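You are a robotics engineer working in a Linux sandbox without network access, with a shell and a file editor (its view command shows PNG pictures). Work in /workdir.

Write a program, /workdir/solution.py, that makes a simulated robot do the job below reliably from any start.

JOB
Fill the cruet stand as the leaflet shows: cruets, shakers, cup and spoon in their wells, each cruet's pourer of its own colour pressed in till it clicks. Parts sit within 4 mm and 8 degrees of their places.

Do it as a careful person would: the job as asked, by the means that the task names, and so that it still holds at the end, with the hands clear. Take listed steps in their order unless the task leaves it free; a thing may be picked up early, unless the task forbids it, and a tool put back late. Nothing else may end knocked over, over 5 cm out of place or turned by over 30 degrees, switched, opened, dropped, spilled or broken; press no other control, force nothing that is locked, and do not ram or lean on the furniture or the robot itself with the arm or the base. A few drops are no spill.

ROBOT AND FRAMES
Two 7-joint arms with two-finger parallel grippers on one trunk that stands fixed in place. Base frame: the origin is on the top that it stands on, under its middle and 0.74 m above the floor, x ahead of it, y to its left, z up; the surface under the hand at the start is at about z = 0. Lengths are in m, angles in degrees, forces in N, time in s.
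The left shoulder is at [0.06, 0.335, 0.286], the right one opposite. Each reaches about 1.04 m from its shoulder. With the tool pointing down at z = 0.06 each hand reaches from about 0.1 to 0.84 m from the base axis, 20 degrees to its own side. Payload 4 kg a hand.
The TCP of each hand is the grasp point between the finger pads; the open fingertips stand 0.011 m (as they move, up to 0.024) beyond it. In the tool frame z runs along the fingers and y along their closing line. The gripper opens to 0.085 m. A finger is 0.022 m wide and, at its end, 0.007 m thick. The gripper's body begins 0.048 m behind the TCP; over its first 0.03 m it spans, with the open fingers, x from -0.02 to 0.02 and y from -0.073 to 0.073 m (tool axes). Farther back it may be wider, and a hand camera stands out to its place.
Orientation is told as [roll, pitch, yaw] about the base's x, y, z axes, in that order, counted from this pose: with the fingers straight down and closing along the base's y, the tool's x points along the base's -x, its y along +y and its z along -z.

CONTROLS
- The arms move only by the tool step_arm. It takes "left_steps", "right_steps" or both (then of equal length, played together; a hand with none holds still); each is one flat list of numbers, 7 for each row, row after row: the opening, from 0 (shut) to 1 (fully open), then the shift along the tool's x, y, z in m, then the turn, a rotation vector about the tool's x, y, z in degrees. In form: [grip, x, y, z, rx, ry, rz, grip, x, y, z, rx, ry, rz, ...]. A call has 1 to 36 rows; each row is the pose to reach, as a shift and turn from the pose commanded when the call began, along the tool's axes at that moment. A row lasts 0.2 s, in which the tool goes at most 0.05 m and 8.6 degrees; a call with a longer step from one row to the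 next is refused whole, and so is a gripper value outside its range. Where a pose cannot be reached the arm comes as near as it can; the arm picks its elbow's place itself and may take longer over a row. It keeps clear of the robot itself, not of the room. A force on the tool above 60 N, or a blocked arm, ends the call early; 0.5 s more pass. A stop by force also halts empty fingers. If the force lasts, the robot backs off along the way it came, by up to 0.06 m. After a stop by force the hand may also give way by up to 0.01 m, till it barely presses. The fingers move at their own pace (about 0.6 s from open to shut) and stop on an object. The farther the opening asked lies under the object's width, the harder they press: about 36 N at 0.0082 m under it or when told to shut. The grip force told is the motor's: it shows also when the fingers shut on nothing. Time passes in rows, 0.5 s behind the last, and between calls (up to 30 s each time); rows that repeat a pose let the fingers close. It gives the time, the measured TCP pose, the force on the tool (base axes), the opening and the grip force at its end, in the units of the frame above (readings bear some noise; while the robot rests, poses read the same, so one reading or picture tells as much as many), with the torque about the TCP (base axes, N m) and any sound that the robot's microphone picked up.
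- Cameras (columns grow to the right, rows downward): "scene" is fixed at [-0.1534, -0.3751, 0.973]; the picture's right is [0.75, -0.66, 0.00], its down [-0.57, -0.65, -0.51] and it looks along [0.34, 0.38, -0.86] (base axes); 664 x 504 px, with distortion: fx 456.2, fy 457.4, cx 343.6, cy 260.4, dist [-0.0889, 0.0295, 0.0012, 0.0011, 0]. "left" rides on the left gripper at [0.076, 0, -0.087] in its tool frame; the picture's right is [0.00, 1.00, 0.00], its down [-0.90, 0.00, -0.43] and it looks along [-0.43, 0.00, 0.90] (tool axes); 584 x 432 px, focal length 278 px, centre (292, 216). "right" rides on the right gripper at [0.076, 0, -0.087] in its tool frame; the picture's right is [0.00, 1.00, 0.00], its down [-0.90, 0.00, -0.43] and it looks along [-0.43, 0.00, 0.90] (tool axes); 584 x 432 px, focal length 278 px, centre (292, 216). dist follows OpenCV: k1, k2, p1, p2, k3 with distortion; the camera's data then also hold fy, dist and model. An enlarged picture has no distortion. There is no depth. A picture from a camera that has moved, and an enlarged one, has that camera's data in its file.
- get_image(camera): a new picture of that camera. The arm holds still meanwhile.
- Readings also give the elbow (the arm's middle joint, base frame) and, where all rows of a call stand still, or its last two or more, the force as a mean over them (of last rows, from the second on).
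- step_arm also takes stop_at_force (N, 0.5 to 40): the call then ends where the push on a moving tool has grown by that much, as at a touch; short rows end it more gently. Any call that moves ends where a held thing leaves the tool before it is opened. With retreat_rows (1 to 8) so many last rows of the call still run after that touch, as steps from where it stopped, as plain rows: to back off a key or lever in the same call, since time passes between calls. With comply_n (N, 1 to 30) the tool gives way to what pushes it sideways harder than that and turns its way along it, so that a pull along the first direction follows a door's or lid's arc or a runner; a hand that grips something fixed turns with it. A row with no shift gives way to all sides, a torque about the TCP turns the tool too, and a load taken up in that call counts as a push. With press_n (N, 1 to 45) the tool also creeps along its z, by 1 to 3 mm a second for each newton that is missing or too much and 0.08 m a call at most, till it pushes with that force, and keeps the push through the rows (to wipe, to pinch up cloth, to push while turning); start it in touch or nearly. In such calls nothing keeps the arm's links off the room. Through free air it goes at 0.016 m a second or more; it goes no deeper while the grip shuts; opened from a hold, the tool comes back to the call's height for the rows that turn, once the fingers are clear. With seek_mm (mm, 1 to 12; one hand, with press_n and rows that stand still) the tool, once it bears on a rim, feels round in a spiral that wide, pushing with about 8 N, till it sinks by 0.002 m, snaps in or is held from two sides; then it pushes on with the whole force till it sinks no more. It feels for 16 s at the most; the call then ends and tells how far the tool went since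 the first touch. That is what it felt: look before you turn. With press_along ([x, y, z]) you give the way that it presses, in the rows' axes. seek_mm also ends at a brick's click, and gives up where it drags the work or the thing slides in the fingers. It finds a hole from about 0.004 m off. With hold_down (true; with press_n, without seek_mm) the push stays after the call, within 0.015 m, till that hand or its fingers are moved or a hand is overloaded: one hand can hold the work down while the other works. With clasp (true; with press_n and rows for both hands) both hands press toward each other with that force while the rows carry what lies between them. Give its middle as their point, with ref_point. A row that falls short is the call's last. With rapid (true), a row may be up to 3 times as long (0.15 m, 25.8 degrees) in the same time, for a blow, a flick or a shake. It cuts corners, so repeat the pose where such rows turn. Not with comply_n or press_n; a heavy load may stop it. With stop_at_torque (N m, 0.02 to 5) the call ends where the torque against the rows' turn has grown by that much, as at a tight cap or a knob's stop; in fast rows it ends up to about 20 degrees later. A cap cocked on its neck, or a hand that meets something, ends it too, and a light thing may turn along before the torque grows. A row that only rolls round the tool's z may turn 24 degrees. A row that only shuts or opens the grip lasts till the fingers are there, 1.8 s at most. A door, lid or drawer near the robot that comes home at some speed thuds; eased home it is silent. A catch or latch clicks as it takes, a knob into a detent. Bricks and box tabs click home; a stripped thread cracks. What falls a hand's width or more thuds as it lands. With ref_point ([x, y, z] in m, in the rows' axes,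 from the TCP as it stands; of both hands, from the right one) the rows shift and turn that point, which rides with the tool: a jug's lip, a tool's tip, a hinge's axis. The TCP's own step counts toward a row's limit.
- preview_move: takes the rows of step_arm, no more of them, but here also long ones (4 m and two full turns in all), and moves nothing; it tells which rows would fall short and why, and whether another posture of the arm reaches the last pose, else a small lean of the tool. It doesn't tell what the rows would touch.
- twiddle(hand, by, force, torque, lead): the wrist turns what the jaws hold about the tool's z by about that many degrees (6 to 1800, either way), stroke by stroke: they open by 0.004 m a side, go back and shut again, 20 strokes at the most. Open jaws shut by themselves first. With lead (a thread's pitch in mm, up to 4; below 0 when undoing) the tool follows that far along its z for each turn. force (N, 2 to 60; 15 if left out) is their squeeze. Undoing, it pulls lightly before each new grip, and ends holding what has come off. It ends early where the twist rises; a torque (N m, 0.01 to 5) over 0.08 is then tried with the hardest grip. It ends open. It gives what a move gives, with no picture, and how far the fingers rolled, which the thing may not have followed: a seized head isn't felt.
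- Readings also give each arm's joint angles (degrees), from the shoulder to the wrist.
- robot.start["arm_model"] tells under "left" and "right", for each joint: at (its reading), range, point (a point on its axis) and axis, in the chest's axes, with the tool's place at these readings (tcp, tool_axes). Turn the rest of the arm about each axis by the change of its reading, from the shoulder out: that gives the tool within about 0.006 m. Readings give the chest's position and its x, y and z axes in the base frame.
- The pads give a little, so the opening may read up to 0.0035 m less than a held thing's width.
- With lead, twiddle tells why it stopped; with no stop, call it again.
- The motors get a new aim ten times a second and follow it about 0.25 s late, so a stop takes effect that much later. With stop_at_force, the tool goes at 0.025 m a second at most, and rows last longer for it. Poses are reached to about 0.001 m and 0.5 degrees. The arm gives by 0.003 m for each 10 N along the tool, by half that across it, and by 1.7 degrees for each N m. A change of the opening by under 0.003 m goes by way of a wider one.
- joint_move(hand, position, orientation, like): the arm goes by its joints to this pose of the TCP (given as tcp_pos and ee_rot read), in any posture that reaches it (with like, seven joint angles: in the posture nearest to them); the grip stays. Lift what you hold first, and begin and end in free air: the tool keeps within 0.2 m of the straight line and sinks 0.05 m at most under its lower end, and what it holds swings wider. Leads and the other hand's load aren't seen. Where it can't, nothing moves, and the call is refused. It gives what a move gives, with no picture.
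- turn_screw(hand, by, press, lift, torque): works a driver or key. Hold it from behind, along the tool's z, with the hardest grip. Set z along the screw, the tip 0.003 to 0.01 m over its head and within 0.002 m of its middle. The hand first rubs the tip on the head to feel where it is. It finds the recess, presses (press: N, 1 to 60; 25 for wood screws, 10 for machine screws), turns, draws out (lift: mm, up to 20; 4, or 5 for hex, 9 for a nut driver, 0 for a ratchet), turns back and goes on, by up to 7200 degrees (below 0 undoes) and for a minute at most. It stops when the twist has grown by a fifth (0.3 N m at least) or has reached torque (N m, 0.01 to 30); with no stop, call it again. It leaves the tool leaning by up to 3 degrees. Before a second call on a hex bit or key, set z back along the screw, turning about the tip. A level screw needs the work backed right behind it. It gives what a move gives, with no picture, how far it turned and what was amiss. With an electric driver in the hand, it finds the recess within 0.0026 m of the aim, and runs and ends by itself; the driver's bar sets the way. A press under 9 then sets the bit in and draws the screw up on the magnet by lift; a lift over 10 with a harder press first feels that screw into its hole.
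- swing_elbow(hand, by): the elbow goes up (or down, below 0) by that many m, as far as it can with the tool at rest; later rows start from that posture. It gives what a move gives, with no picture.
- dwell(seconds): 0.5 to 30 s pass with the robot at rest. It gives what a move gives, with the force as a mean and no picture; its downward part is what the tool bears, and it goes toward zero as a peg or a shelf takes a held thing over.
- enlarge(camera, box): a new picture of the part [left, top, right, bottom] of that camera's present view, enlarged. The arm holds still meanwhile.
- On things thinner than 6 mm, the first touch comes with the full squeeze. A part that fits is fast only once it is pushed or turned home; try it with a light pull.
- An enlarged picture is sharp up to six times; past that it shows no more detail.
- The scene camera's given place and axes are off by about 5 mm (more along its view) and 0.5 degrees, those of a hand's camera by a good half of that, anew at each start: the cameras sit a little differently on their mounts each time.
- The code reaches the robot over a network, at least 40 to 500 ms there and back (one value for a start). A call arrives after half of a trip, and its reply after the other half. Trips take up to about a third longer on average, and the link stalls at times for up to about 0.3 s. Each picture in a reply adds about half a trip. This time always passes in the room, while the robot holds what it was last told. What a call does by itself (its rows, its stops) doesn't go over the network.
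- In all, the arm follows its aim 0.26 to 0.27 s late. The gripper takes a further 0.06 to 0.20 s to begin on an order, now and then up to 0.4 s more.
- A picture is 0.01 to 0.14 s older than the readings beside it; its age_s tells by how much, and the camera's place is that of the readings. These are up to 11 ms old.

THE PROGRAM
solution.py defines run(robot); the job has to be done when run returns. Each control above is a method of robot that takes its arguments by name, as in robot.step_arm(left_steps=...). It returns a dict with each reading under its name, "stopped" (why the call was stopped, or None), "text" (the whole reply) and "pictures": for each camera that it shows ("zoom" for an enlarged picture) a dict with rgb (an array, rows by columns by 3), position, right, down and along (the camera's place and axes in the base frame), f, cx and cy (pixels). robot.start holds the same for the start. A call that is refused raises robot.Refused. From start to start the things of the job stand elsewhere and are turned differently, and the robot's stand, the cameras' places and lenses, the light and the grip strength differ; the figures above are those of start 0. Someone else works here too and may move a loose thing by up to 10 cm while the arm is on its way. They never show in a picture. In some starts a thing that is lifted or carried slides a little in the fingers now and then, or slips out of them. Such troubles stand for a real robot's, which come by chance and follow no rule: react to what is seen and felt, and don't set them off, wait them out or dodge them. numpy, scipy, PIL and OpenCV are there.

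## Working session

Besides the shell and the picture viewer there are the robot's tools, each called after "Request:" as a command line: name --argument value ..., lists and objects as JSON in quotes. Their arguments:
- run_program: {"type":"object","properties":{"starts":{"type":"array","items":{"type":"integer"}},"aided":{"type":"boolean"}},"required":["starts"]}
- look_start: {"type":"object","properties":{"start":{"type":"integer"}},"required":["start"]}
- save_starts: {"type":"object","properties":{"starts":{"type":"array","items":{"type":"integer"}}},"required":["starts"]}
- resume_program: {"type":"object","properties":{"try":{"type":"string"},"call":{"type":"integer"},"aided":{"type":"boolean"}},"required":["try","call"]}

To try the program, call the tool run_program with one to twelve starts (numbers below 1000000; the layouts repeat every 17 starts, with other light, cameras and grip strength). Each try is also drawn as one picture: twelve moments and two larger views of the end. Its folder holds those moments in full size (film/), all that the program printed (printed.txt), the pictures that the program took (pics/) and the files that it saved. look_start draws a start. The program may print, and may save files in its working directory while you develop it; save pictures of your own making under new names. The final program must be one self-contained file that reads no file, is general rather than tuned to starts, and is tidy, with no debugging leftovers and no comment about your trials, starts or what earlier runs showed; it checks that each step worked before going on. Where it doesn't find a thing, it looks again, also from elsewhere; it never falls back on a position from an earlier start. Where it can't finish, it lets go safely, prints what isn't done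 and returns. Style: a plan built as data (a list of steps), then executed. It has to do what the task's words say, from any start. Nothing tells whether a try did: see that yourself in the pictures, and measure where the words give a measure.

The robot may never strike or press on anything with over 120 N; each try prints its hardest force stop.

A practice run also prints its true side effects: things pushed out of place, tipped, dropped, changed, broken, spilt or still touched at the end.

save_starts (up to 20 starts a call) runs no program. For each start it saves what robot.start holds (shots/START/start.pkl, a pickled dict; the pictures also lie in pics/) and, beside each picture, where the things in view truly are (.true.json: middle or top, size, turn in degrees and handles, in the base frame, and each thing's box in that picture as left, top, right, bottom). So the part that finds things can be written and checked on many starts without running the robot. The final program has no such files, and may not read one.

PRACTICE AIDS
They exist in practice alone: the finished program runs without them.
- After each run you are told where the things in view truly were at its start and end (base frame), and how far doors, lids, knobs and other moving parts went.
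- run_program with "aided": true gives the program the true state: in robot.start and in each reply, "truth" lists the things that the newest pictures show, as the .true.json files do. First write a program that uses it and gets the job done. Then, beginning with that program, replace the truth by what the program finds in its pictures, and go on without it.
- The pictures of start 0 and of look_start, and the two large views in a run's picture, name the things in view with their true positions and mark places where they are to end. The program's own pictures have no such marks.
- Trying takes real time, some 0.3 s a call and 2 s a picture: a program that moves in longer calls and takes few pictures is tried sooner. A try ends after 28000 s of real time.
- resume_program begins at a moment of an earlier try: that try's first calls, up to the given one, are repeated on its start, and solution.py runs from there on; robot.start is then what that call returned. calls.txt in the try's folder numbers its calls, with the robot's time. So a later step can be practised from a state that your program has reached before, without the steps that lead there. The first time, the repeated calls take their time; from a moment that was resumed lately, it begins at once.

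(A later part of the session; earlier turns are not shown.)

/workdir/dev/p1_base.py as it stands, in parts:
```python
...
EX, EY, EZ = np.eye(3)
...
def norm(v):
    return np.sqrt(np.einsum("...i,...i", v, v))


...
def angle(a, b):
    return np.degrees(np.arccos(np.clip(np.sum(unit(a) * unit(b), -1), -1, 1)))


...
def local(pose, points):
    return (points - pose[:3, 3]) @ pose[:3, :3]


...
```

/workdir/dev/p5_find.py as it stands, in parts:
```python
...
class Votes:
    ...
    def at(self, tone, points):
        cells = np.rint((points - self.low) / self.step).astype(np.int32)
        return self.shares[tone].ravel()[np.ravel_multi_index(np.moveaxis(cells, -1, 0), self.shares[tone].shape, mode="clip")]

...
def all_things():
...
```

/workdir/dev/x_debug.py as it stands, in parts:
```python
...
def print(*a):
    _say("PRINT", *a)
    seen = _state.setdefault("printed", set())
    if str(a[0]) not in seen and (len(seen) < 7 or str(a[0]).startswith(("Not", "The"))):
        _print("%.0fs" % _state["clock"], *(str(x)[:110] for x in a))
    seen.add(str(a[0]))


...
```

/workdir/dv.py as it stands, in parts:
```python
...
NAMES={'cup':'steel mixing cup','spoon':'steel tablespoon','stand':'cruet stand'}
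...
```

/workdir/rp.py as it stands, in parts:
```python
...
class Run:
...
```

View /workdir/runs/017_start2/film.png

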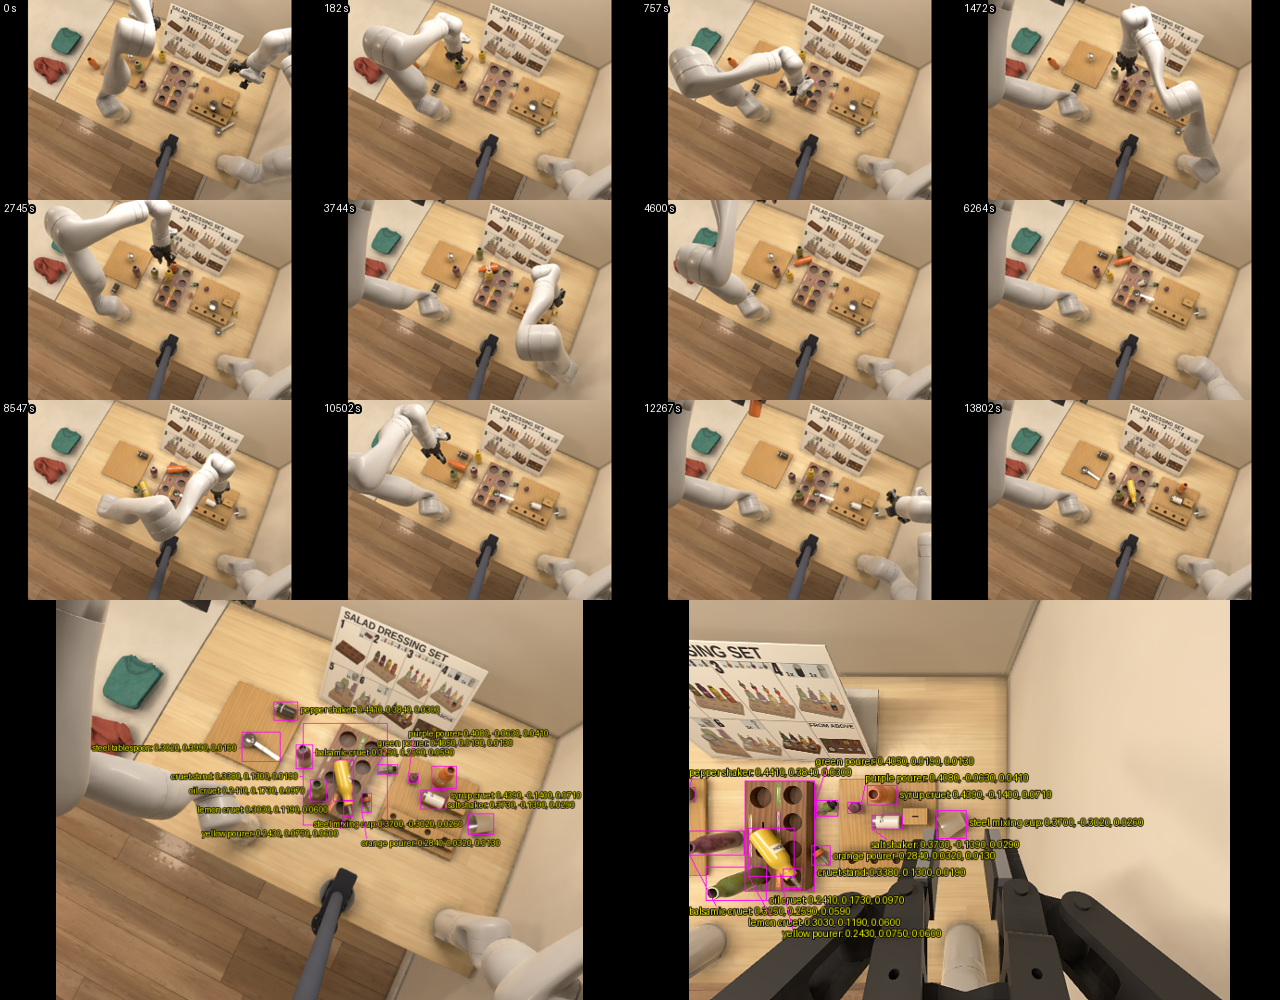

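```bash
cd /workdir; rm -rf runs/017_start2/pics; cat > lg.sh <<'EOF'
#!/bin/bash
# lg.sh RUN t0 t1 [exclude-regex]
awk -v a=$2 -v b=$3 '{t=$1+0; if ($1 ~ /^[0-9.]+$/) cur=t; if (cur>=a && cur<=b) print}' /workdir/runs/$1/log.txt | grep -Ev "< (refresh|measure_load|look |bring|overview)|> let_go|${4:-XXXX}" | sed -E 's/ +cpu[0-9]+//; s/ +/ /g; s/step_arm //; s/.stop_at_force.: /f/; s/\[ /[/g' | cut -c1-${W:-190}
EOF
chmod +x lg.sh; ./lg.sh 017_start6 130 330 "find_part"
```

```text
 150.8 polish [v14,v15,v16,v17] [0.40,oil cruet@[256. 556. 22.] err[-0.9 0.2 -0.1] tilt 90/90 yaw 1/1.0]
 150.8 labelled [v14,v15,v16,v17] [oil cruet@[256. 556. 22.] err[-0.9 0.2 -0.1] tilt 90/90 yaw 1/1.0,0.61]
 150.8 < way oil cruet@[256. 556. 22.] err[-0.9 0.2 -0.1] tilt 90/90 yaw 1/1.0 = Pick(left c7.6 slant45 w44 z70 restNone)
 150.8 > take oil cruet@[256. 556. 22.] err[-0.9 0.2 -0.1] tilt 90/90 yaw 1/1.0 Pick(left c7.6 slant45 w44 z70 restNone) [v14,v15,v16,v17]
 160.7 support oil cruet@[256. 556. 22.] err[-0.8 0.2 -0.1] tilt 90/90 yaw 1/1.0 [v18] 0.23
 160.7 support oil cruet@[256. 556. 22.] err[-0.8 0.2 -0.1] tilt 90/90 yaw 1/1.0 [v14,v15,v16,v17] 0.42
 167.6 call 95 {f5} [255. 567.3 29.1] F [-0.2, -0.5, 0.6] w56.6 
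 173.3 call 98 {f15} [255.8 567.2 74.1] F [-0.5, 0.5, -1.7] w43.4 
 173.3 load v20 best 0.22 moved [0.1 1. -6.1] 1.7deg w43.4 oil cruet@[256. 557. 61.] err[0.1 1.1 -6.3] tilt 88/90 yaw 4/1.0
 173.3 > put left None
 173.3 < choose_place left = [Place(c5.8 [265. 108. 14.] yaw-16),[stand]]
 188.4 support stand@[350. 38. 19.] err[0.3 -0.7 0. ] tilt 0/0 yaw -16/-16.0 [v21] 0.53
 188.4 < check_stand [v21] = True
 188.4 load v23 best 0.45 moved [-0.3 -0.1 -18.6] 0.5deg w43.4 oil cruet@[264. 108. 99.] err[5.4 1.8 -17.7] tilt 1/2 yaw -16/-19.0
 188.4 < choose_place left = [Place(c3.2 [266. 107. 14.] yaw-16),[stand]]
 193.2 support stand@[350. 38. 19.] err[-0.2 -0.6 0. ] tilt 0/0 yaw -16/-16.0 [v24] 0.53
 193.2 < check_stand [v24] = True
 193.2 load v25 best 0.43 moved [0.7 0.2 0.2] 0.8deg w43.4 oil cruet@[266. 107. 118.] err[6.2 1.7 -17.8] tilt 1/2 yaw -16/-19.0
 193.2 > lower left P[265. 107. 14.] 0.02
 200.3 call 120 {f5} [252. 103.5 108.3] F [0.0, -0.8, -0.9] w43.4 STOP touch
 200.3 < lower = True
 204.9 < put = True
 204.9 support oil cruet@[265. 107. 73.] err[-49.9 -0.1 13.2] tilt 1/90 yaw -17/-89.0 [v26] 0.13
 204.9 < sitting oil cruet = None
 204.9 PRINT the oil cruet does not show in its seat
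 204.9 > free_hands
 207.8 call 125 {f15} [219.3 95.1 185.4] F [-0.5, 0.4, -0.3] w52.3 
 207.8 > bring oil cruet False
 207.8 > look oil cruet
 219.2 support oil cruet@[265. 107. 72.] err[-50.1 -0.4 12. ] tilt 1/90 yaw -17/-89.0 [v27,v28,v29,v30] 0.09
 219.2 < sitting oil cruet = None
 219.2 polish [v27,v28,v29,v30] [0.09,oil cruet@[265. 106. 73.] err[-50.1 -0.7 13. ] tilt 0/90 yaw -17/-89.0]
 225.5 polish [v27..v32] [0.53,oil cruet@[315. 107. 59.] err[0. 0.2 -0.8] tilt 90/90 yaw -88/-89.0]
 225.5 labelled [v27..v32] [oil cruet@[315. 107. 59.] err[0. 0.2 -0.8] tilt 90/90 yaw -89/-89.0,0.69]
 225.5 < way oil cruet@[315. 107. 59.] err[0. 0.2 -0.8] tilt 90/90 yaw -89/-89.0 = Pick(left c7.1 slant45 w44 z70 restNone)
 225.5 > take oil cruet@[315. 107. 59.] err[0. 0.2 -0.8] tilt 90/90 yaw -89/-89.0 Pick(left c7.1 slant45 w44 z70 restNone) [v27..v32]
 233.8 support oil cruet@[315. 107. 59.] err[0. 0.2 -0.8] tilt 90/90 yaw -89/-89.0 [v33] 0.07
 233.8 support oil cruet@[315. 107. 59.] err[0. 0.2 -0.8] tilt 90/90 yaw -89/-89.0 [v27..v32] 0.53
 238.1 call 148 {f5} [325.7 107.4 66.6] F [0.0, -0.2, -0.6] w56.5 
 243.8 call 151 {f15} [326.1 107.8 112.3] F [0.6, -0.2, -0.3] w43.1 
 243.8 load v35 best 0.04 moved [0. 0. 0.] 0.0deg w43.1 oil cruet@[315. 107. 105.] err[0.5 0.5 -0. ] tilt 90/90 yaw -88/-88.0
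 243.8 > put left None
 243.8 < choose_place left = [Place(c9.4 [265. 107. 14.] yaw29),[stand]]
 256.3 support stand@[350. 38. 19.] err[0.3 -0.6 0. ] tilt 0/0 yaw -16/-16.0 [v36] 0.51
 256.3 < check_stand [v36] = True
 256.3 load v38 best 0.21 moved [-1.7 -1.4 -9.5] 7.5deg w43.1 oil cruet@[264. 105. 108.] err[-1. -0.8 -9.8] tilt 7/0 yaw 29/29.0
 256.3 < choose_place left = [Place(c8.3 [266. 107. 14.] yaw29),[stand]]
 261.1 support stand@[350. 38. 19.] err[0.3 -0.7 0. ] tilt 0/0 yaw -16/-16.0 [v39] 0.52
 261.1 < check_stand [v39] = True
 261.1 load v41 best 0.24 moved [-2.5 -2.2 -2.3] 5.4deg w43.1 oil cruet@[263. 105. 116.] err[-2.7 -2.2 -12.3] tilt 6/7 yaw 29/28.0
 261.1 > lower left P[266. 107. 14.] 0.02
 268.1 call 173 {f5} [260.8 103.2 105. ] F [-0.1, -0.1, 0.8] w43.1 STOP touch
 268.1 < lower = True
 272.5 < put = True
 272.5 support oil cruet@[265. 107. 73.] err[300.7 -146.4 50.7] tilt 1/90 yaw 28/155.0 [v42] 0.03
 272.5 < sitting oil cruet = None
 272.5 PRINT the oil cruet does not show in its seat
 272.5 > free_hands
 275.2 call 178 {f15} [227.8 75.9 170.9] F [0.0, -0.5, 0.2] w52.4 heard:thud 
 275.2 > bring oil cruet False
 275.2 > look oil cruet
 284.2 support oil cruet@[266. 107. 74.] err[761.7 -164.5 791.9] tilt 1/90 yaw 28/95.0 [v43,v44,v45,v46] 0.04
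 284.2 < sitting oil cruet = None
 284.2 polish [v43,v44,v45,v46] [0.09,oil cruet@[266. 107. 90.] err[762.3 -165. 808.2] tilt 1/90 yaw 28/95.0]
 292.3 support oil cruet@[266. 107. 74.] err[761.8 -164.6 792.2] tilt 1/90 yaw 28/95.0 [v43..v48] 0.04
 292.3 < sitting oil cruet = None
 292.3 polish [v43..v48] [0.08,oil cruet@[266. 107. 90.] err[762.3 -165.5 807.5] tilt 1/90 yaw 28/95.0]
 306.8 support oil cruet@[265. 107. 73.] err[761.3 -165. 791. ] tilt 1/90 yaw 28/95.0 [v45..v50] 0.04
 306.8 < sitting oil cruet = None
 306.8 polish [v45..v50] [0.07,oil cruet@[266. 107. 91.] err[761.9 -165. 809. ] tilt 1/90 yaw 28/95.0]
 306.8 > overview
```

```bash
cd /workdir && python rp.py 017_start6 19 20 22 23 25 35
```

```text
(no output)
```

View /workdir/tmp/m.png

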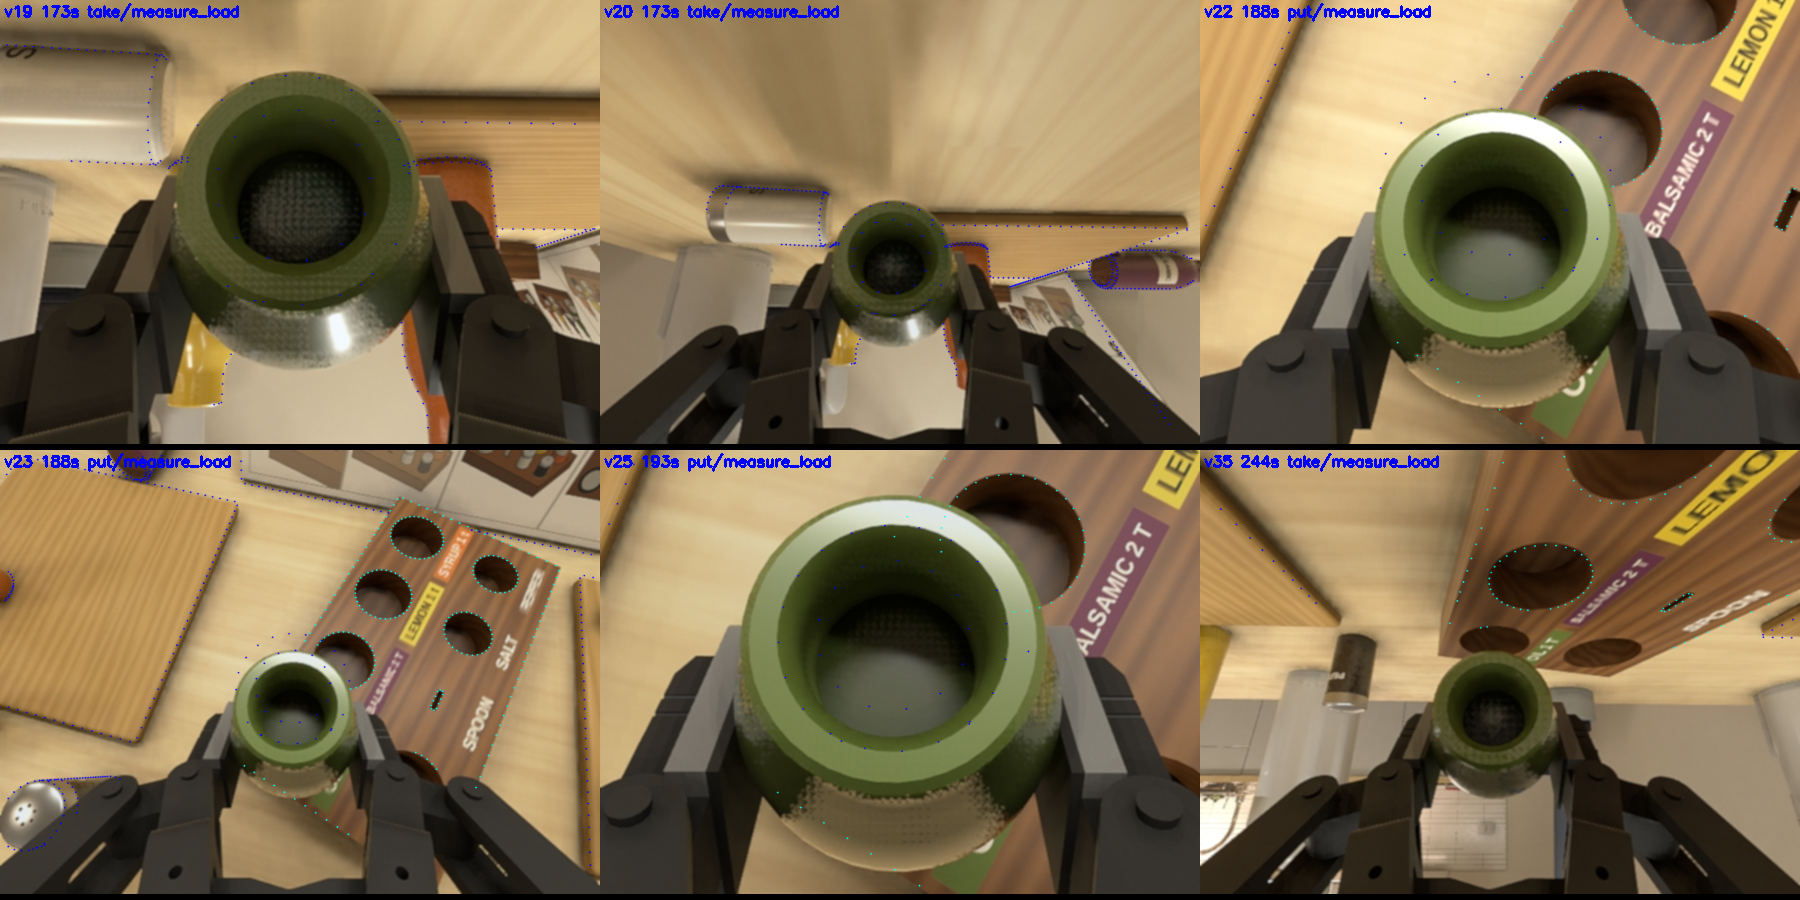

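```bash
cd /workdir && cat > t27.py <<'EOF'
from rp import *
import os
for name in sys.argv[1:]:
    R=Run(name); cur=None; out=[]
    for r in R.recs:
        if r['kind']!='view': continue
        h=r['hand']
        if h not in r['loads']:
            if not r['loads']: cur=None
            continue
        n,pose=r['loads'][h]; t=r['truth'].get(NAMES.get(n,n))
        if t is None: continue
        part=[p for p in all_things()[1] if p.name==n][0]
        c=local(r['tool'],np.array(t['centre']))*1e3
        if cur is None or cur[0]!=n or 'take' in r['stack'] and cur[2]!='take':
            nominal=part.at(pose); cur=[n,nominal,'take',[]]; out.append(cur); cur.append(r['clock']); cur.append(r['number'])
        if 'take' not in r['stack']: cur[2]='put'
        w=part.at(r['tool']@cur[1].pose); tilt=angle(w.pose[:3,2],EZ) if n!='spoon' else angle(-w.pose[:3,1],EZ)
        cur[3].append((r['number'],c-cur[1].centre*1e3,t['tilt']-tilt))
    for n,nom,_,L,clock,num in out:
        big=max(norm(d) for _,d,_ in L)
        if big>2.2:
            s=[];last=None
            for k,d,dt in L:
                if last is None or norm(d-last)>1.5: s.append('v%d%s t%.0f'%(k,np.round(d).astype(int),dt)); last=d
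            print(name[4:],n,'%.0fs'%clock,'slant%.0f'%angle(nom.pose[:3,2],-EZ),' '.join(s)[:150])
    print(name,len(out),'holds')
EOF
python t27.py 017_start{0,3,4,7,9,12,14,6} 2>&1 | cut -c1-200
```

```text
start0 syrup cruet 372s slant0 v47[0 0 9] t-0
start0 purple pourer 629s slant0 v93[0 1 0] t0 v95[0 0 3] t-0
start0 cup 974s slant15 v147[0 0 0] t-1 v148[-1  1 -2] t3
017_start0 14 holds
017_start3 16 holds
017_start4 26 holds
start7 syrup cruet 509s slant0 v59[-1  0  0] t-0 v60[1 0 5] t0
017_start7 12 holds
start9 orange pourer 1752s slant90 v304[0 1 0] t1 v305[3 0 0] t2 v315[8 0 0] t3 v332[12  0  0] t3
start9 orange pourer 1984s slant60 v339[0 0 0] t0 v358[2 0 2] t1
start9 pepper shaker 2211s slant75 v380[ 0  0 -1] t0 v382[-4  0  1] t-7
017_start9 15 holds
start12 yellow pourer 988s slant15 v165[0 0 0] t-0 v167[-1  0  4] t-0
start12 salt shaker 1109s slant30 v186[1 0 0] t-0 v188[2 0 2] t1
start12 salt shaker 1204s slant0 v209[ 5  0 -8] t12
start12 pepper shaker 1585s slant90 v273[ 0  0 -1] t-0 v275[ 3  0 -1] t1
start12 spoon 1773s slant45 v298[0 0 0] t74 v300[2 1 1] t-88
017_start12 22 holds
start14 purple pourer 594s slant0 v92[ 0 -1 21] t1
start14 yellow pourer 643s slant0 v102[0 0 0] t1 v104[0 0 5] t-0
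017_start14 33 holds
start6 balsamic cruet 1141s slant90 v191[-1  0 -2] t0
017_start6 42 holds
```

```bash
cd /workdir && for s in 0 3 4 7 9 12 14 6; do echo "== $s: $(grep -c 'no clear way' runs/017_start$s/log.txt) noway, $(grep -c REFUSED runs/017_start$s/log.txt) refused"; done; W=170 ./lg.sh 017_start7 900 1030 "find_part|support" | head -30; echo; W=170 ./lg.sh 017_start0 960 1215 "find_part|support"
```

```text
== 0: 7 noway, 0 refused
== 3: 2 noway, 0 refused
== 4: 2 noway, 0 refused
== 7: 66 noway, 1 refused
== 9: 101 noway, 0 refused
== 12: 7 noway, 0 refused
== 14: 16 noway, 0 refused
== 6: 22 noway, 1 refused
 904.1 call 544 {f5} [302.4 101.8 59.9] F [-0.1, 0.3, 0.1] w46.6 
 909.9 call 547 {f15} [302.6 102.4 104.7] F [0.6, -0.4, 0.2] w34.8 
 909.9 load v126 best 0.47 moved [0.2 -0.2 0.8] 0.7deg w34.8 salt shaker@[302. 116. 79.] err[-0.2 -0.5 0.6] tilt 52/50 yaw -169/-176.0
 909.9 > put right None
 909.9 < choose_place right = [Place(c1.8 [279. -86. 14.] yaw-120),[stand]]
 916.9 < check_stand [v127] = True
 916.9 load v128 best 0.45 moved [-0.1 0.2 0.2] 0.2deg w34.8 salt shaker@[278. -86. 93.] err[-0.5 0.4 0.5] tilt 0/1 yaw -120/-131.0
 916.9 > lower right P[278. -86. 14.] 0.02
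 925.9 call 558 {f5} [269.2 -78.6 76.5] F [0.9, -0.1, 0.5] w34.8 STOP touch
 925.9 < lower = True
 930.9 < put = True
 930.9 < sitting salt shaker = salt shaker@[278. -87. 49.] err[0.1 0.2 -0.1] tilt 2/0 yaw -120/-131.0
 930.9 > bring pepper shaker False
 930.9 > look pepper shaker
 941.6 polish [v130,v131,v132,v133] [0.43,pepper shaker@[171. 167. 17.] err[-0.6 0.2 -0.6] tilt 91/90 yaw -85/-85.0]
 941.6 < way pepper shaker@[171. 167. 17.] err[-0.6 0.2 -0.6] tilt 91/90 yaw -85/-85.0 = Pick(right c8.2 slant30 w35 z63 restNone)
 941.6 > take pepper shaker@[171. 167. 17.] err[-0.6 0.2 -0.6] tilt 91/90 yaw -85/-85.0 Pick(right c8.2 slant30 w35 z63 restNone) [v130,v131,v132,v133]
 945.7 PRINT no clear way for the right arm
 945.7 > free_hands
 950.0 call 574 {f15} [204.3 179.7 222.1] F [-1.2, 0.8, 0.2] w46.9 
 950.0 > bring pepper shaker False
 950.0 > look pepper shaker
 957.8 polish [v134,v135,v136,v137] [0.43,pepper shaker@[171. 167. 17.] err[-0.6 0.3 -0.8] tilt 91/90 yaw -85/-85.0]
 957.8 < way pepper shaker@[171. 167. 17.] err[-0.6 0.3 -0.8] tilt 91/90 yaw -85/-85.0 = Pick(right c8.7 slant30 w35 z63 restNone)
 957.8 > take pepper shaker@[171. 167. 17.] err[-0.6 0.3 -0.8] tilt 91/90 yaw -85/-85.0 Pick(right c8.7 slant30 w35 z63 restNone) [v134,v135,v136,v137]
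 968.8 REFUSED joint_move it found no way there; nothing moved [29. -82. -38. 53. 1. 92. -42.] from [array([83., -24., -64., 66., 63., 106., -45.])]
 989.2 call 597 {f5} [142.5 163.7 24.3] F [-0.7, 0.5, 0.3] w46.9 
 995.4 call 600 {f15} [142.9 163.1 69. ] F [-0.5, -0.1, -1.9] w35.0 
 995.4 load v140 best 0.37 moved [1.3 -0. -1.4] 1.0deg w35.0 pepper shaker@[173. 166. 61.] err[0.2 -0.4 -1.3] tilt 91/90 yaw -85/-85.0
 995.4 > put right None

 967.7 call 618 {f5} [192.7 -179.9 57.2] F [-0.9, 0.3, 0.7] w69.6 
 973.5 call 621 {f15} [191.9 -178.5 102.4] F [-0.7, 0.8, -1.4] w56.3 
 973.5 load v147 best 0.46 moved [-0.7 1. -0.4] 1.0deg w56.3 cup@[192. -179. 73.] err[-0.9 1.2 -0.5] tilt 1/0 yaw -0/-32.0
 973.5 > put left None
 973.5 < choose_place left = [Place(c1.8 [290. 164. 14.] yaw132),[stand]]
 984.4 < check_stand [v148] = True
 984.4 load v149 best 0.49 moved [-0.1 -1.2 1.7] 1.4deg w56.1 cup@[290. 163. 89.] err[-1.2 -0.2 -0.4] tilt 1/4 yaw 132/98.0
 984.4 > lower left P[291. 164. 14.] 0.02
 990.4 call 631 {f5} [289.3 163.9 70.9] F [-0.2, 0.3, 0.7] w56.1 STOP touch
 990.4 < lower = True
 995.2 < put = True
 995.2 < sitting cup = cup@[291. 165. 44.] err[0.1 -0.5 1.8] tilt 1/0 yaw 132/97.0
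 995.2 > seat [spoon]
 995.2 > bring spoon False
 995.2 > look spoon
1006.5 polish [v151,v152,v153,v154] [0.54,spoon@[288. -117. 24.] err[0.4 -0.2 -0.8] tilt 7/93 yaw 105/105.0]
1006.5 < way spoon@[288. -117. 24.] err[0.4 -0.2 -0.8] tilt 7/93 yaw 105/105.0 = Pick(left c10.2 slant30 w45 z124 restNone)
1006.5 > take spoon@[288. -117. 24.] err[0.4 -0.2 -0.8] tilt 7/93 yaw 105/105.0 Pick(left c10.2 slant30 w45 z124 restNone) [v151,v152,v153,v154]
1012.2 PRINT no clear way for the left arm
1012.2 > free_hands
1016.3 call 648 {f15} [299.2 -146.8 225.9] F [0.6, 0.5, 0.6] w56.8 
1016.3 > bring spoon False
1016.3 > look spoon
1024.8 polish [v155,v156,v157,v158] [0.52,spoon@[288. -117. 23.] err[0.3 -0.2 -1.5] tilt 8/93 yaw 104/105.0]
1024.8 < way spoon@[288. -117. 23.] err[0.3 -0.2 -1.5] tilt 8/93 yaw 104/105.0 = Pick(left c10.0 slant30 w45 z124 restNone)
1024.8 > take spoon@[288. -117. 23.] err[0.3 -0.2 -1.5] tilt 8/93 yaw 104/105.0 Pick(left c10.0 slant30 w45 z124 restNone) [v155,v156,v157,v158]
1024.8 PRINT no clear way for the left arm
1024.8 > free_hands
1030.7 call 658 {f15} [280.1 -91.5 227.2] F [0.6, -0.6, -0.4] w56.8 
1030.7 > bring spoon False
1030.7 > look spoon
1039.1 polish [v159,v160,v161,v162] [0.52,spoon@[288. -117. 24.] err[0.3 -0.4 -1.5] tilt 8/93 yaw 104/105.0]
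1039.1 < way spoon@[288. -117. 24.] err[0.3 -0.4 -1.5] tilt 8/93 yaw 104/105.0 = Pick(left c10.1 slant30 w45 z124 restNone)
1039.1 > take spoon@[288. -117. 24.] err[0.3 -0.4 -1.5] tilt 8/93 yaw 104/105.0 Pick(left c10.1 slant30 w45 z124 restNone) [v159,v160,v161,v162]
1039.1 PRINT no clear way for the left arm
1039.1 > free_hands
1046.5 call 668 {f15} [299.2 -145.4 226.8] F [0.8, -0.1, -0.9] w56.8 
1046.5 > bring spoon False
1046.5 > look spoon
1053.9 polish [v163,v164,v165,v166] [0.51,spoon@[288. -117. 24.] err[0.1 -0.4 -1.4] tilt 8/93 yaw 104/105.0]
1053.9 < way spoon@[288. -117. 24.] err[0.1 -0.4 -1.4] tilt 8/93 yaw 104/105.0 = Pick(left c10.0 slant30 w45 z124 restNone)
1053.9 > take spoon@[288. -117. 24.] err[0.1 -0.4 -1.4] tilt 8/93 yaw 104/105.0 Pick(left c10.0 slant30 w45 z124 restNone) [v163,v164,v165,v166]
1053.9 PRINT no clear way for the left arm
1053.9 > free_hands
1059.7 call 677 {f15} [279. -92.3 227.1] F [-0.1, -1.5, -0.4] w56.8 
1059.7 > bring spoon False
1059.7 > look spoon
1068.2 polish [v167,v168,v169,v170] [0.51,spoon@[288. -117. 24.] err[0.1 -0.4 -1.2] tilt 8/93 yaw 104/105.0]
1068.2 < way spoon@[288. -117. 24.] err[0.1 -0.4 -1.2] tilt 8/93 yaw 104/105.0 = Pick(left c10.0 slant30 w45 z124 restNone)
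1068.2 > take spoon@[288. -117. 24.] err[0.1 -0.4 -1.2] tilt 8/93 yaw 104/105.0 Pick(left c10.0 slant30 w45 z124 restNone) [v167,v168,v169,v170]
1068.2 PRINT no clear way for the left arm
1068.2 > free_hands
1075.6 call 687 {f15} [299.5 -145.4 226.8] F [-0.1, -0.2, -0.2] w56.8 
1075.6 > bring spoon False
1075.6 > look spoon
1084.0 polish [v171,v172,v173,v174] [0.51,spoon@[288. -117. 23.] err[0.3 -0.5 -1.7] tilt 8/93 yaw 104/105.0]
1084.0 < way spoon@[288. -117. 23.] err[0.3 -0.5 -1.7] tilt 8/93 yaw 104/105.0 = Pick(left c10.0 slant30 w45 z124 restNone)
1084.0 > take spoon@[288. -117. 23.] err[0.3 -0.5 -1.7] tilt 8/93 yaw 104/105.0 Pick(left c10.0 slant30 w45 z124 restNone) [v171,v172,v173,v174]
1084.0 PRINT no clear way for the left arm
1084.0 > free_hands
1090.2 call 697 {f15} [279.6 -92. 226.7] F [-0.2, 0.0, -0.2] w56.8 
1090.2 > bring spoon False
1090.2 > look spoon
1097.7 polish [v175,v176,v177,v178] [0.51,spoon@[288. -117. 24.] err[0.4 -0.4 -1. ] tilt 8/93 yaw 104/105.0]
1097.7 < way spoon@[288. -117. 24.] err[0.4 -0.4 -1. ] tilt 8/93 yaw 104/105.0 = Pick(left c10.0 slant30 w45 z124 restNone)
1097.7 > take spoon@[288. -117. 24.] err[0.4 -0.4 -1. ] tilt 8/93 yaw 104/105.0 Pick(left c10.0 slant30 w45 z124 restNone) [v175,v176,v177,v178]
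1097.7 PRINT no clear way for the left arm
1097.7 > free_hands
1105.0 call 706 {f15} [298.9 -145.5 225.6] F [-0.5, 0.2, 0.1] w56.8 
1105.0 > inspect [oil cruet..spoon]
1130.2 < check_stand [v179..v184] = True
1130.2 < sitting lemon cruet = lemon cruet@[361. 34. 72.] err[-1.4 -0.2 -1.2] tilt 0/0 yaw -94/-93.0
1130.2 < sitting oil cruet = oil cruet@[368. 167. 71.] err[-0. -0.5 -1.6] tilt 0/0 yaw -94/-94.0
1130.2 < sitting balsamic cruet = balsamic cruet@[364. 99. 71.] err[-0.1 0.2 -1.5] tilt 0/0 yaw -92/-93.0
1130.2 < sitting cup = cup@[292. 164. 43.] err[0.6 -0.6 0.6] tilt 1/0 yaw 132/97.0
1130.2 < sitting syrup cruet = syrup cruet@[358. -35. 72.] err[-0.4 -0. -1.3] tilt 0/0 yaw -93/-93.0
1130.2 < sitting orange pourer = orange pourer@[358. -35. 148.] err[0. 0.2 1.1] tilt 0/0 yaw -93/163.0
1130.2 < sitting yellow pourer = yellow pourer@[361. 34. 148.] err[-0.5 0. 1. ] tilt 0/0 yaw 71/102.0
1130.2 < sitting salt shaker = salt shaker@[291. 34. 49.] err[-0.2 -0.5 -0.4] tilt 2/0 yaw 117/-110.0
1130.2 < sitting purple pourer = purple pourer@[364. 99. 148.] err[0.1 0.2 1.3] tilt 0/0 yaw -137/48.0
1130.2 < sitting pepper shaker = pepper shaker@[287. -30. 49.] err[0.3 -0.4 0.3] tilt 1/0 yaw 42/-47.0
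1130.2 < sitting green pourer = green pourer@[368. 167. 148.] err[0.3 -0.5 1. ] tilt 0/0 yaw -34/26.0
1130.2 > seat [spoon]
1130.2 > bring spoon False
1130.2 > look spoon
1139.9 polish [v185,v186,v187,v188] [0.53,spoon@[289. -117. 25.] err[0.8 -0.2 0.1] tilt 9/93 yaw 104/105.0]
1139.9 < way spoon@[289. -117. 25.] err[0.8 -0.2 0.1] tilt 9/93 yaw 104/105.0 = Pick(left c10.0 slant90 w45 z111 rest[433. -257. 13.])
1139.9 > take spoon@[289. -117. 25.] err[0.8 -0.2 0.1] tilt 9/93 yaw 104/105.0 Pick(left c10.0 slant90 w45 z111 rest[433. -257. 13.]) [v185,v186,v187,v188]
1158.7 call 740 {f5} [242.1 -126.6 41.9] F [-0.6, 0.3, -0.3] w56.8 
1164.6 call 743 {f15} [242.6 -127. 87. ] F [0.2, -1.0, -0.2] w44.6 
1164.6 load v190 best 0.58 moved [-2.3 -0.4 -2.2] 1.2deg w44.6 spoon@[287. -118. 68.] err[-2. -0.3 -2.3] tilt 8/93 yaw 105/105.0
1164.6 > put left P[433. -257. 13.]
1164.6 < choose_place left = [Place(c9.1 [293. 96. 14.] yaw-93),[stand]]
1182.2 > overview
1209.0 call 767 joint_move {} [436.8 84.5 365.1] F [-0.1, 0.0, -0.2] w0.0 heard:thud STOP stopped (left hand): the held thing left the tool; the commanded pose is now the
1209.0 PRINT the spoon slipped out of the fingers
1209.0 > free_hands
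1209.0 > bring spoon False
1209.0 > look spoon
```

```bash
cd /workdir && W=150 ./lg.sh 017_start4 2195 2440 "find_part|support|polish|> take|> look|check_stand" | head -48; echo; W=150 ./lg.sh 017_start14 2560 2763 "find_part|support|polish|> take|> look|check_stand|sitting [^s]|FINAL" | head -40
```

```text
2219.1 call 1418 {f5} [160.1 -134. 31.1] F [0.0, -0.6, 0.0] w25.8 
2224.7 call 1421 {f15} [159.3 -134.1 76.8] F [-0.8, -0.7, -0.1] w14.1 
2224.7 load v327 best 0.54 moved [0.6 0.7 -0.8] 0.3deg w14.1 spoon@[162. -131. 49.] err[0.8 1.3 -1.3] tilt 7/82 yaw 128/129.0
2224.7 > put left P[380. -135. 13.]
2224.7 < choose_place left = [Place(c1.6 [380. -135. 13.] yaw180),[]]
2232.4 load v328 best 0.57 moved [0.1 0. 0.1] 0.2deg w14.1 spoon@[380. -200. 61.] err[0. 1.9 -1.5] tilt 8/80 yaw 180/-180.0
2232.4 > lower left P[380. -135. 13.] 0
2239.0 call 1432 {f5} [379.1 -205.1 43.3] F [0.6, 0.6, 0.7] w14.1 STOP touch
2239.0 < lower = True
2243.8 < put = False
2243.8 > bring spoon False
2262.0 < way spoon@[379. -202. 16.] err[0.2 0.6 -0.2] tilt 8/82 yaw -179/-179.0 = Pick(right c7.4 slant45 w45 z120 restNone)
2282.3 call 1460 {f5} [380.1 -255.2 40.2] F [0.8, -1.3, 0.4] w57.1 
2288.2 call 1463 {f15} [379.7 -255.1 86.3] F [-0.7, -0.4, -0.6] w44.7 
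2288.2 load v335 best 0.13 moved [0. 0. 0.] 0.0deg w44.7 spoon@[379. -202. 62.] err[0.3 -0.2 0. ] tilt 8/82 yaw -180/-179.0
2288.2 > put right None
2288.2 < choose_place right = [Place(c2.7 [286. 84. 14.] yaw-90),[stand]]
2301.6 load v338 best 0.19 moved [16.4 -0.1 5.1] 17.8deg w44.7 spoon@[310. 84. 129.] err[16.6 0.4 5. ] tilt 108/0 yaw -90/-89.0
2301.6 < choose_place right = [Place(c0.9 [286. 84. 14.] yaw-90),[stand]]
2308.3 load v341 best 0.15 moved [0. 0. 0.] 0.0deg w44.7 spoon@[293. 84. 124.] err[17.1 -0.2 -0. ] tilt 90/17 yaw -90/-89.0
2308.3 > lower right P[286. 84. 14.] 0.02
2321.5 call 1488 {f2.5} [275.7 82.9 158. ] F [0.4, -0.6, -0.1] w44.7 STOP touch
2322.8 call 1489 {f15} [276.8 82.3 160.9] F [-0.6, 0.8, 0.0] w44.7 
2330.3 call 1493 {f2.5} [278.5 84.7 158. ] F [-0.7, -0.3, 0.5] w44.7 STOP touch
2331.6 call 1494 {f15} [278.4 84.6 160.9] F [0.0, 0.3, -1.8] w44.7 
2339.3 call 1498 {f2.5} [276.3 85. 157.7] F [0.1, -0.1, 1.1] w44.7 STOP touch
2340.6 call 1499 {f15} [276. 85.1 160.9] F [0.0, 0.7, -0.5] w44.7 
2348.6 call 1503 {f2.5} [280.5 82.4 157.7] F [0.3, 0.2, 0.3] w44.7 STOP touch
2349.9 call 1504 {f15} [280.5 82.4 160.9] F [-0.2, 0.4, -0.4] w44.7 
2357.9 call 1508 {f2.5} [273.3 83.9 157.7] F [0.6, 0.1, 0.7] w44.7 STOP touch
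2359.2 call 1509 {f15} [273.2 85. 160.5] F [0.0, 0.1, -0.4] w44.7 
2367.1 call 1513 {f2.5} [281.5 83.9 157.2] F [0.6, -0.4, 0.7] w44.7 STOP touch
2368.4 call 1514 {f15} [281.6 83.6 160.7] F [0.6, -0.8, 0.0] w44.7 
2377.3 call 1518 {f2.5} [273.4 83.5 157. ] F [0.4, 0.7, 0.5] w44.7 STOP touch
2378.7 call 1519 {f15} [273.4 83. 159.4] F [0.5, -0.1, 0.4] w44.7 
2378.7 < lower = False
2380.8 call 1520 {f15} [273.9 83.4 182.8] F [0.6, 0.5, -0.8] w44.7 
2380.8 < choose_place right = [Place(c0.5 [286. 84. 14.] yaw-90),[stand]]
2384.9 load v344 best 0.16 moved [3.1 0.3 -4. ] 4.0deg w44.7 spoon@[296. 84. 121.] err[22. 0.2 -3.5] tilt 94/19 yaw -90/-89.0
2384.9 > lower right P[286. 84. 14.] 0.02
2398.8 call 1534 {f2.5} [278.4 84.9 160.3] F [0.3, -1.5, 0.1] w44.7 
2403.9 call 1535 {f3} [279.1 85.4 136.9] F [0.8, -0.2, -0.7] w44.7 
2403.9 < lower = True
2408.9 < put = True
2408.9 < sitting spoon = None
2408.9 PRINT the spoon does not show in its seat
2408.9 > free_hands
2412.2 call 1540 {f15} [259.5 85.7 221.9] F [0.0, -0.7, -0.3] w54.0 

2563.2 < way spoon@[380. -158. 15.] err[-0. 0.5 -0.6] tilt 8/82 yaw -0/0.0 = Pick(right c6.7 slant75 w14 z77 restNone)
2579.4 call 1712 {f5} [380.7 -148.7 42.1] F [0.3, 0.2, -0.1] w25.7 
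2584.9 call 1715 {f15} [380.5 -149.1 87.6] F [-0.8, -0.2, 0.1] w14.0 
2584.9 load v369 best 0.56 moved [0.2 0. 1.1] 0.9deg w14.0 spoon@[380. -158. 62.] err[-0.1 0.1 -0.3] tilt 7/82 yaw 0/0.0
2584.9 > put right None
2584.9 < choose_place right = [Place(c5.6 [203. 136. 14.] yaw-87),[stand]]
2584.9 PRINT no clear way for the right arm
2584.9 > free_hands
2584.9 > put right None
2584.9 < choose_place right = [Place(c1.7 [380. -225. 13.] yaw0),[]]
2591.0 load v370 best 0.50 moved [0. -0. -0.] 0.4deg w14.0 spoon@[380. -160. 60.] err[0.4 0.1 0.4] tilt 8/81 yaw -0/0.0
2591.0 > lower right P[380. -225. 13.] 0
2596.9 call 1725 {f5} [380.2 -151.5 42.5] F [-1.0, -0.4, 0.2] w14.0 STOP touch
2596.9 < lower = True
2601.7 < put = False
2604.3 call 1729 {f15} [381.2 -145.7 132. ] F [0.0, 0.5, 0.0] w22.8 
2604.3 > bring spoon False
2612.3 < way spoon@[380. -160. 15.] err[0.1 -0.2 -0.7] tilt 8/82 yaw 0/0.0 = Pick(right c6.8 slant75 w14 z77 restNone)
2628.4 call 1748 {f5} [379.7 -152. 41.9] F [0.8, 0.5, 0.4] w26.0 
2633.8 call 1751 {f15} [380.8 -150.6 87.6] F [0.0, -0.1, 0.3] w14.2 
2633.8 load v376 best 0.56 moved [0.1 -0.1 1.4] 0.6deg w14.2 spoon@[380. -159. 62.] err[0.4 0.3 0.2] tilt 7/82 yaw -0/0.0
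2633.8 > put right None
2633.8 < choose_place right = [Place(c5.8 [203. 136. 14.] yaw-87),[stand]]
2637.3 call 1753 joint_move {} [381. -150.5 235.3] F [-0.5, 0.3, -1.4] w0.2 heard:thud 
2637.3 PRINT the spoon slipped out of the fingers
2637.3 > free_hands
2637.3 > bring spoon False
2638.3 call 1754 joint_move {} [381.5 -149.4 232.4] F [0.9, -0.4, 0.2] w0.2 heard:thud STOP stopped (right hand): the held thing left the tool; the co
2639.5 PRINT the right arm stopped on its way: stopped (right hand): the held thing left the tool; the commanded pose is now the measured one
2639.5 > free_hands
2639.5 > bring spoon False
2657.8 < way spoon@[375. -212. 27.] err[-0.8 -0.3 -1. ] tilt 7/97 yaw 0/0.0 = Pick(right c6.7 slant45 w14 z83 restNone)
2675.3 call 1783 {f5} [376. -192.5 46.3] F [0.4, -0.2, 0.4] w26.0 
2680.6 call 1786 {f15} [376.3 -192.4 91.7] F [1.0, -0.3, -0.8] w13.9 
2680.6 load v384 best 0.48 moved [0. -0.6 1.2] 1.9deg w13.9 spoon@[376. -213. 74.] err[-0.2 -1. 0.7] tilt 9/97 yaw 0/0.0
2680.6 > put right None
2680.6 < choose_place right = [Place(c3.9 [203. 136. 14.] yaw-87),[stand]]
2698.0 load v387 best 0.37 moved [-0.5 0. 0.6] 0.9deg w13.9 spoon@[210. 136. 125.] err[-1.5 0.2 0. ] tilt 89/2 yaw -87/-89.0
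2698.0 > lower right P[202. 136. 14.] 0.02
2708.2 call 1804 {f2.5} [188.9 134.8 121.6] F [-0.4, -0.3, 0.9] w13.9 STOP touch
```

```bash
cd /workdir && X="find_part|support|polish|> take|> look|check_stand|> put|> lower|< put|< lower|> bring|free_hands"; W=150 ./lg.sh 017_start9 770 1010 "$X" | head -24; echo ...;  W=150 ./lg.sh 017_start9 1500 1940 "$X|labelled|sitting|search" | cut -c1-140 | head -42; grep -h "read_labels  =" runs/017_start{4,9,12}/log.txt
```

```text
 785.5 call 541 {f5} [157.5 -369.1 37.9] F [0.3, 0.0, 1.0] w39.1 
 790.5 call 544 {f15} [157.2 -368.8 82.1] F [0.4, -0.1, 0.5] w26.4 
 790.5 load v128 best 0.37 moved [-0.2 -0.5 0.5] 1.5deg w26.4 yellow pourer@[149. -374. 75.] err[0.5 0.4 0.7] tilt 1/0 yaw 0/-100.0
 790.5 < choose_place left = [Place(c1.5 [276. -14. 118.] yaw-16),[lemon cruet]]
 793.9 call 547 joint_move {} [292.1 -206.3 176.9] F [0.5, -0.1, -0.9] w0.0 heard:thud STOP stopped (left hand): the held thing left the tool; the com
 793.9 PRINT the yellow pourer slipped out of the fingers
 796.6 call 548 {f15} [292.5 -206.4 217.7] F [-0.8, 0.0, 0.6] w0.0 
 822.7 > overview
 869.2 > search [yellow pourer] [v137..v144]
 869.2 < search = None 
 yellow pourer MISSING
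 869.2 > overview
 920.1 > search [yellow pourer] [v145..v152]
 920.1 < search = None 
 yellow pourer MISSING
 920.1 PRINT the yellow pourer is not to be found
 920.1 > overview
 967.9 > search [yellow pourer] [v153..v160]
 967.9 < search = None 
 yellow pourer MISSING
 967.9 > overview
...
1509.4 < way yellow pourer@[242. -6. 63.] err[185.8 342.7 49.7] tilt 52/93 yaw 6/-87.0 = Pick(right c12.4 slant30 w8 z62 rest[400. 0. 0.])
1534.7 PRINT the yellow pourer is not where it was
1537.6 call 1027 {f15} [210.6 33.7 169.1] F [0.5, 0.4, 0.5] w19.6 
1559.9 > overview
 yellow pourer MISSING
1606.6 > overview
 yellow pourer@[255. -30. 63.] err[198.8 319.4 49.8] tilt 16/93 yaw -90/-87.0
1690.7 < way yellow pourer@[241. -5. 67.] err[185. 343.7 54. ] tilt 0/93 yaw -89/-87.0 = Pick(right c3.0 slant15 w27 z38 restNone)
1710.2 call 1143 {f5} [237. -4.2 76.6] F [-0.3, 0.1, -0.3] w38.8 
1716.6 PRINT the fingers missed the yellow pourer
1719.4 call 1149 {f15} [224.5 -2.1 165.8] F [0.0, -0.2, -0.6] w38.6 
1732.4 < way orange pourer@[385. -485. 13.] err[-0.1 0. -0.3] tilt 92/93 yaw 179/-1.0 = Pick(right c7.7 slant90 w27 z22 restNone)
1746.6 call 1169 {f5} [384.9 -478.5 31.6] F [0.3, 0.1, -0.6] w38.6 
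1751.6 call 1172 {f15} [385.7 -478.8 75.6] F [0.0, -0.4, -0.6] w26.3 
1751.6 load v304 best 0.41 moved [0.1 1. 1.6] 0.2deg w26.3 orange pourer@[386. -484. 58.] err[-0.4 0.7 1.4] tilt 93/93 yaw 179/-1.0
1751.6 < choose_place right = [Place(c6.1 [276. -80. 118.] yaw44),[syrup cruet]]
1763.5 > overview
1808.1 find_furniture [v306..v313] [0.27,stand@[234. 21. 19.] err[-0.7 -0.7 0. ] tilt 0/0 yaw -91/-91.0]
1808.1 < choose_place right = [Place(c5.6 [275. -80. 118.] yaw44),[syrup cruet]]
1821.2 > overview
1866.6 find_furniture [v315..v322] [0.24,stand@[234. 22. 19.] err[-0.5 -0.3 0. ] tilt 0/0 yaw -91/-91.0]
1866.6 < choose_place right = [Place(c5.6 [275. -80. 118.] yaw44),[syrup cruet]]
1881.9 > overview
1924.4 find_furniture [v324..v331] [0.12,stand@[245. 60. 19.] err[9.8 38.2 0. ] tilt 0/0 yaw 88/-91.0]
1924.4 < choose_place right = [Place(c6.1 [205. 162. 118.] yaw-92),[syrup cruet]]
1931.9 PRINT no clear way for the right arm
1931.9 < choose_place right = [Place(c2.4 [360. -329. 25.] yaw0),[]]
 552.6  < read_labels  = None oil 0.0/0 bal 0.9/0 lem -0.9/0 syr 1.8/2 cpu0
 371.3  < read_labels  = None oil -1.0/-1 bal 1.1/0 lem 7.2/7 syr 88.0/-159 cpu0
 484.3  < read_labels  = None oil -2.0/-1 bal 1.1/0 lem 0.8/0 syr 86.1/113 cpu0
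 560.5  < read_labels  = None oil -1.0/-1 bal 0.1/0 lem 0.8/0 syr 26.4/27 cpu0
 615.8  < read_labels  = None oil -1.0/-1 bal 1.1/0 lem -0.2/0 syr -0.1/0 cpu0
 591.4  < read_labels  = None oil 2.2/1 bal -0.3/-1 lem 7.0/7 syr -0.1/0 cpu0
 646.6  < read_labels  = None oil 1.2/1 bal 0.7/-1 lem 0.0/0 syr -30.1/0 cpu0
 714.7  < read_labels  = None oil 1.2/1 bal 0.7/-1 lem 1.0/0 syr 29.7/30 cpu0
 772.0  < read_labels  = None oil 2.2/1 bal -0.3/-1 lem 1.0/0 syr -40.3/0 cpu0
```

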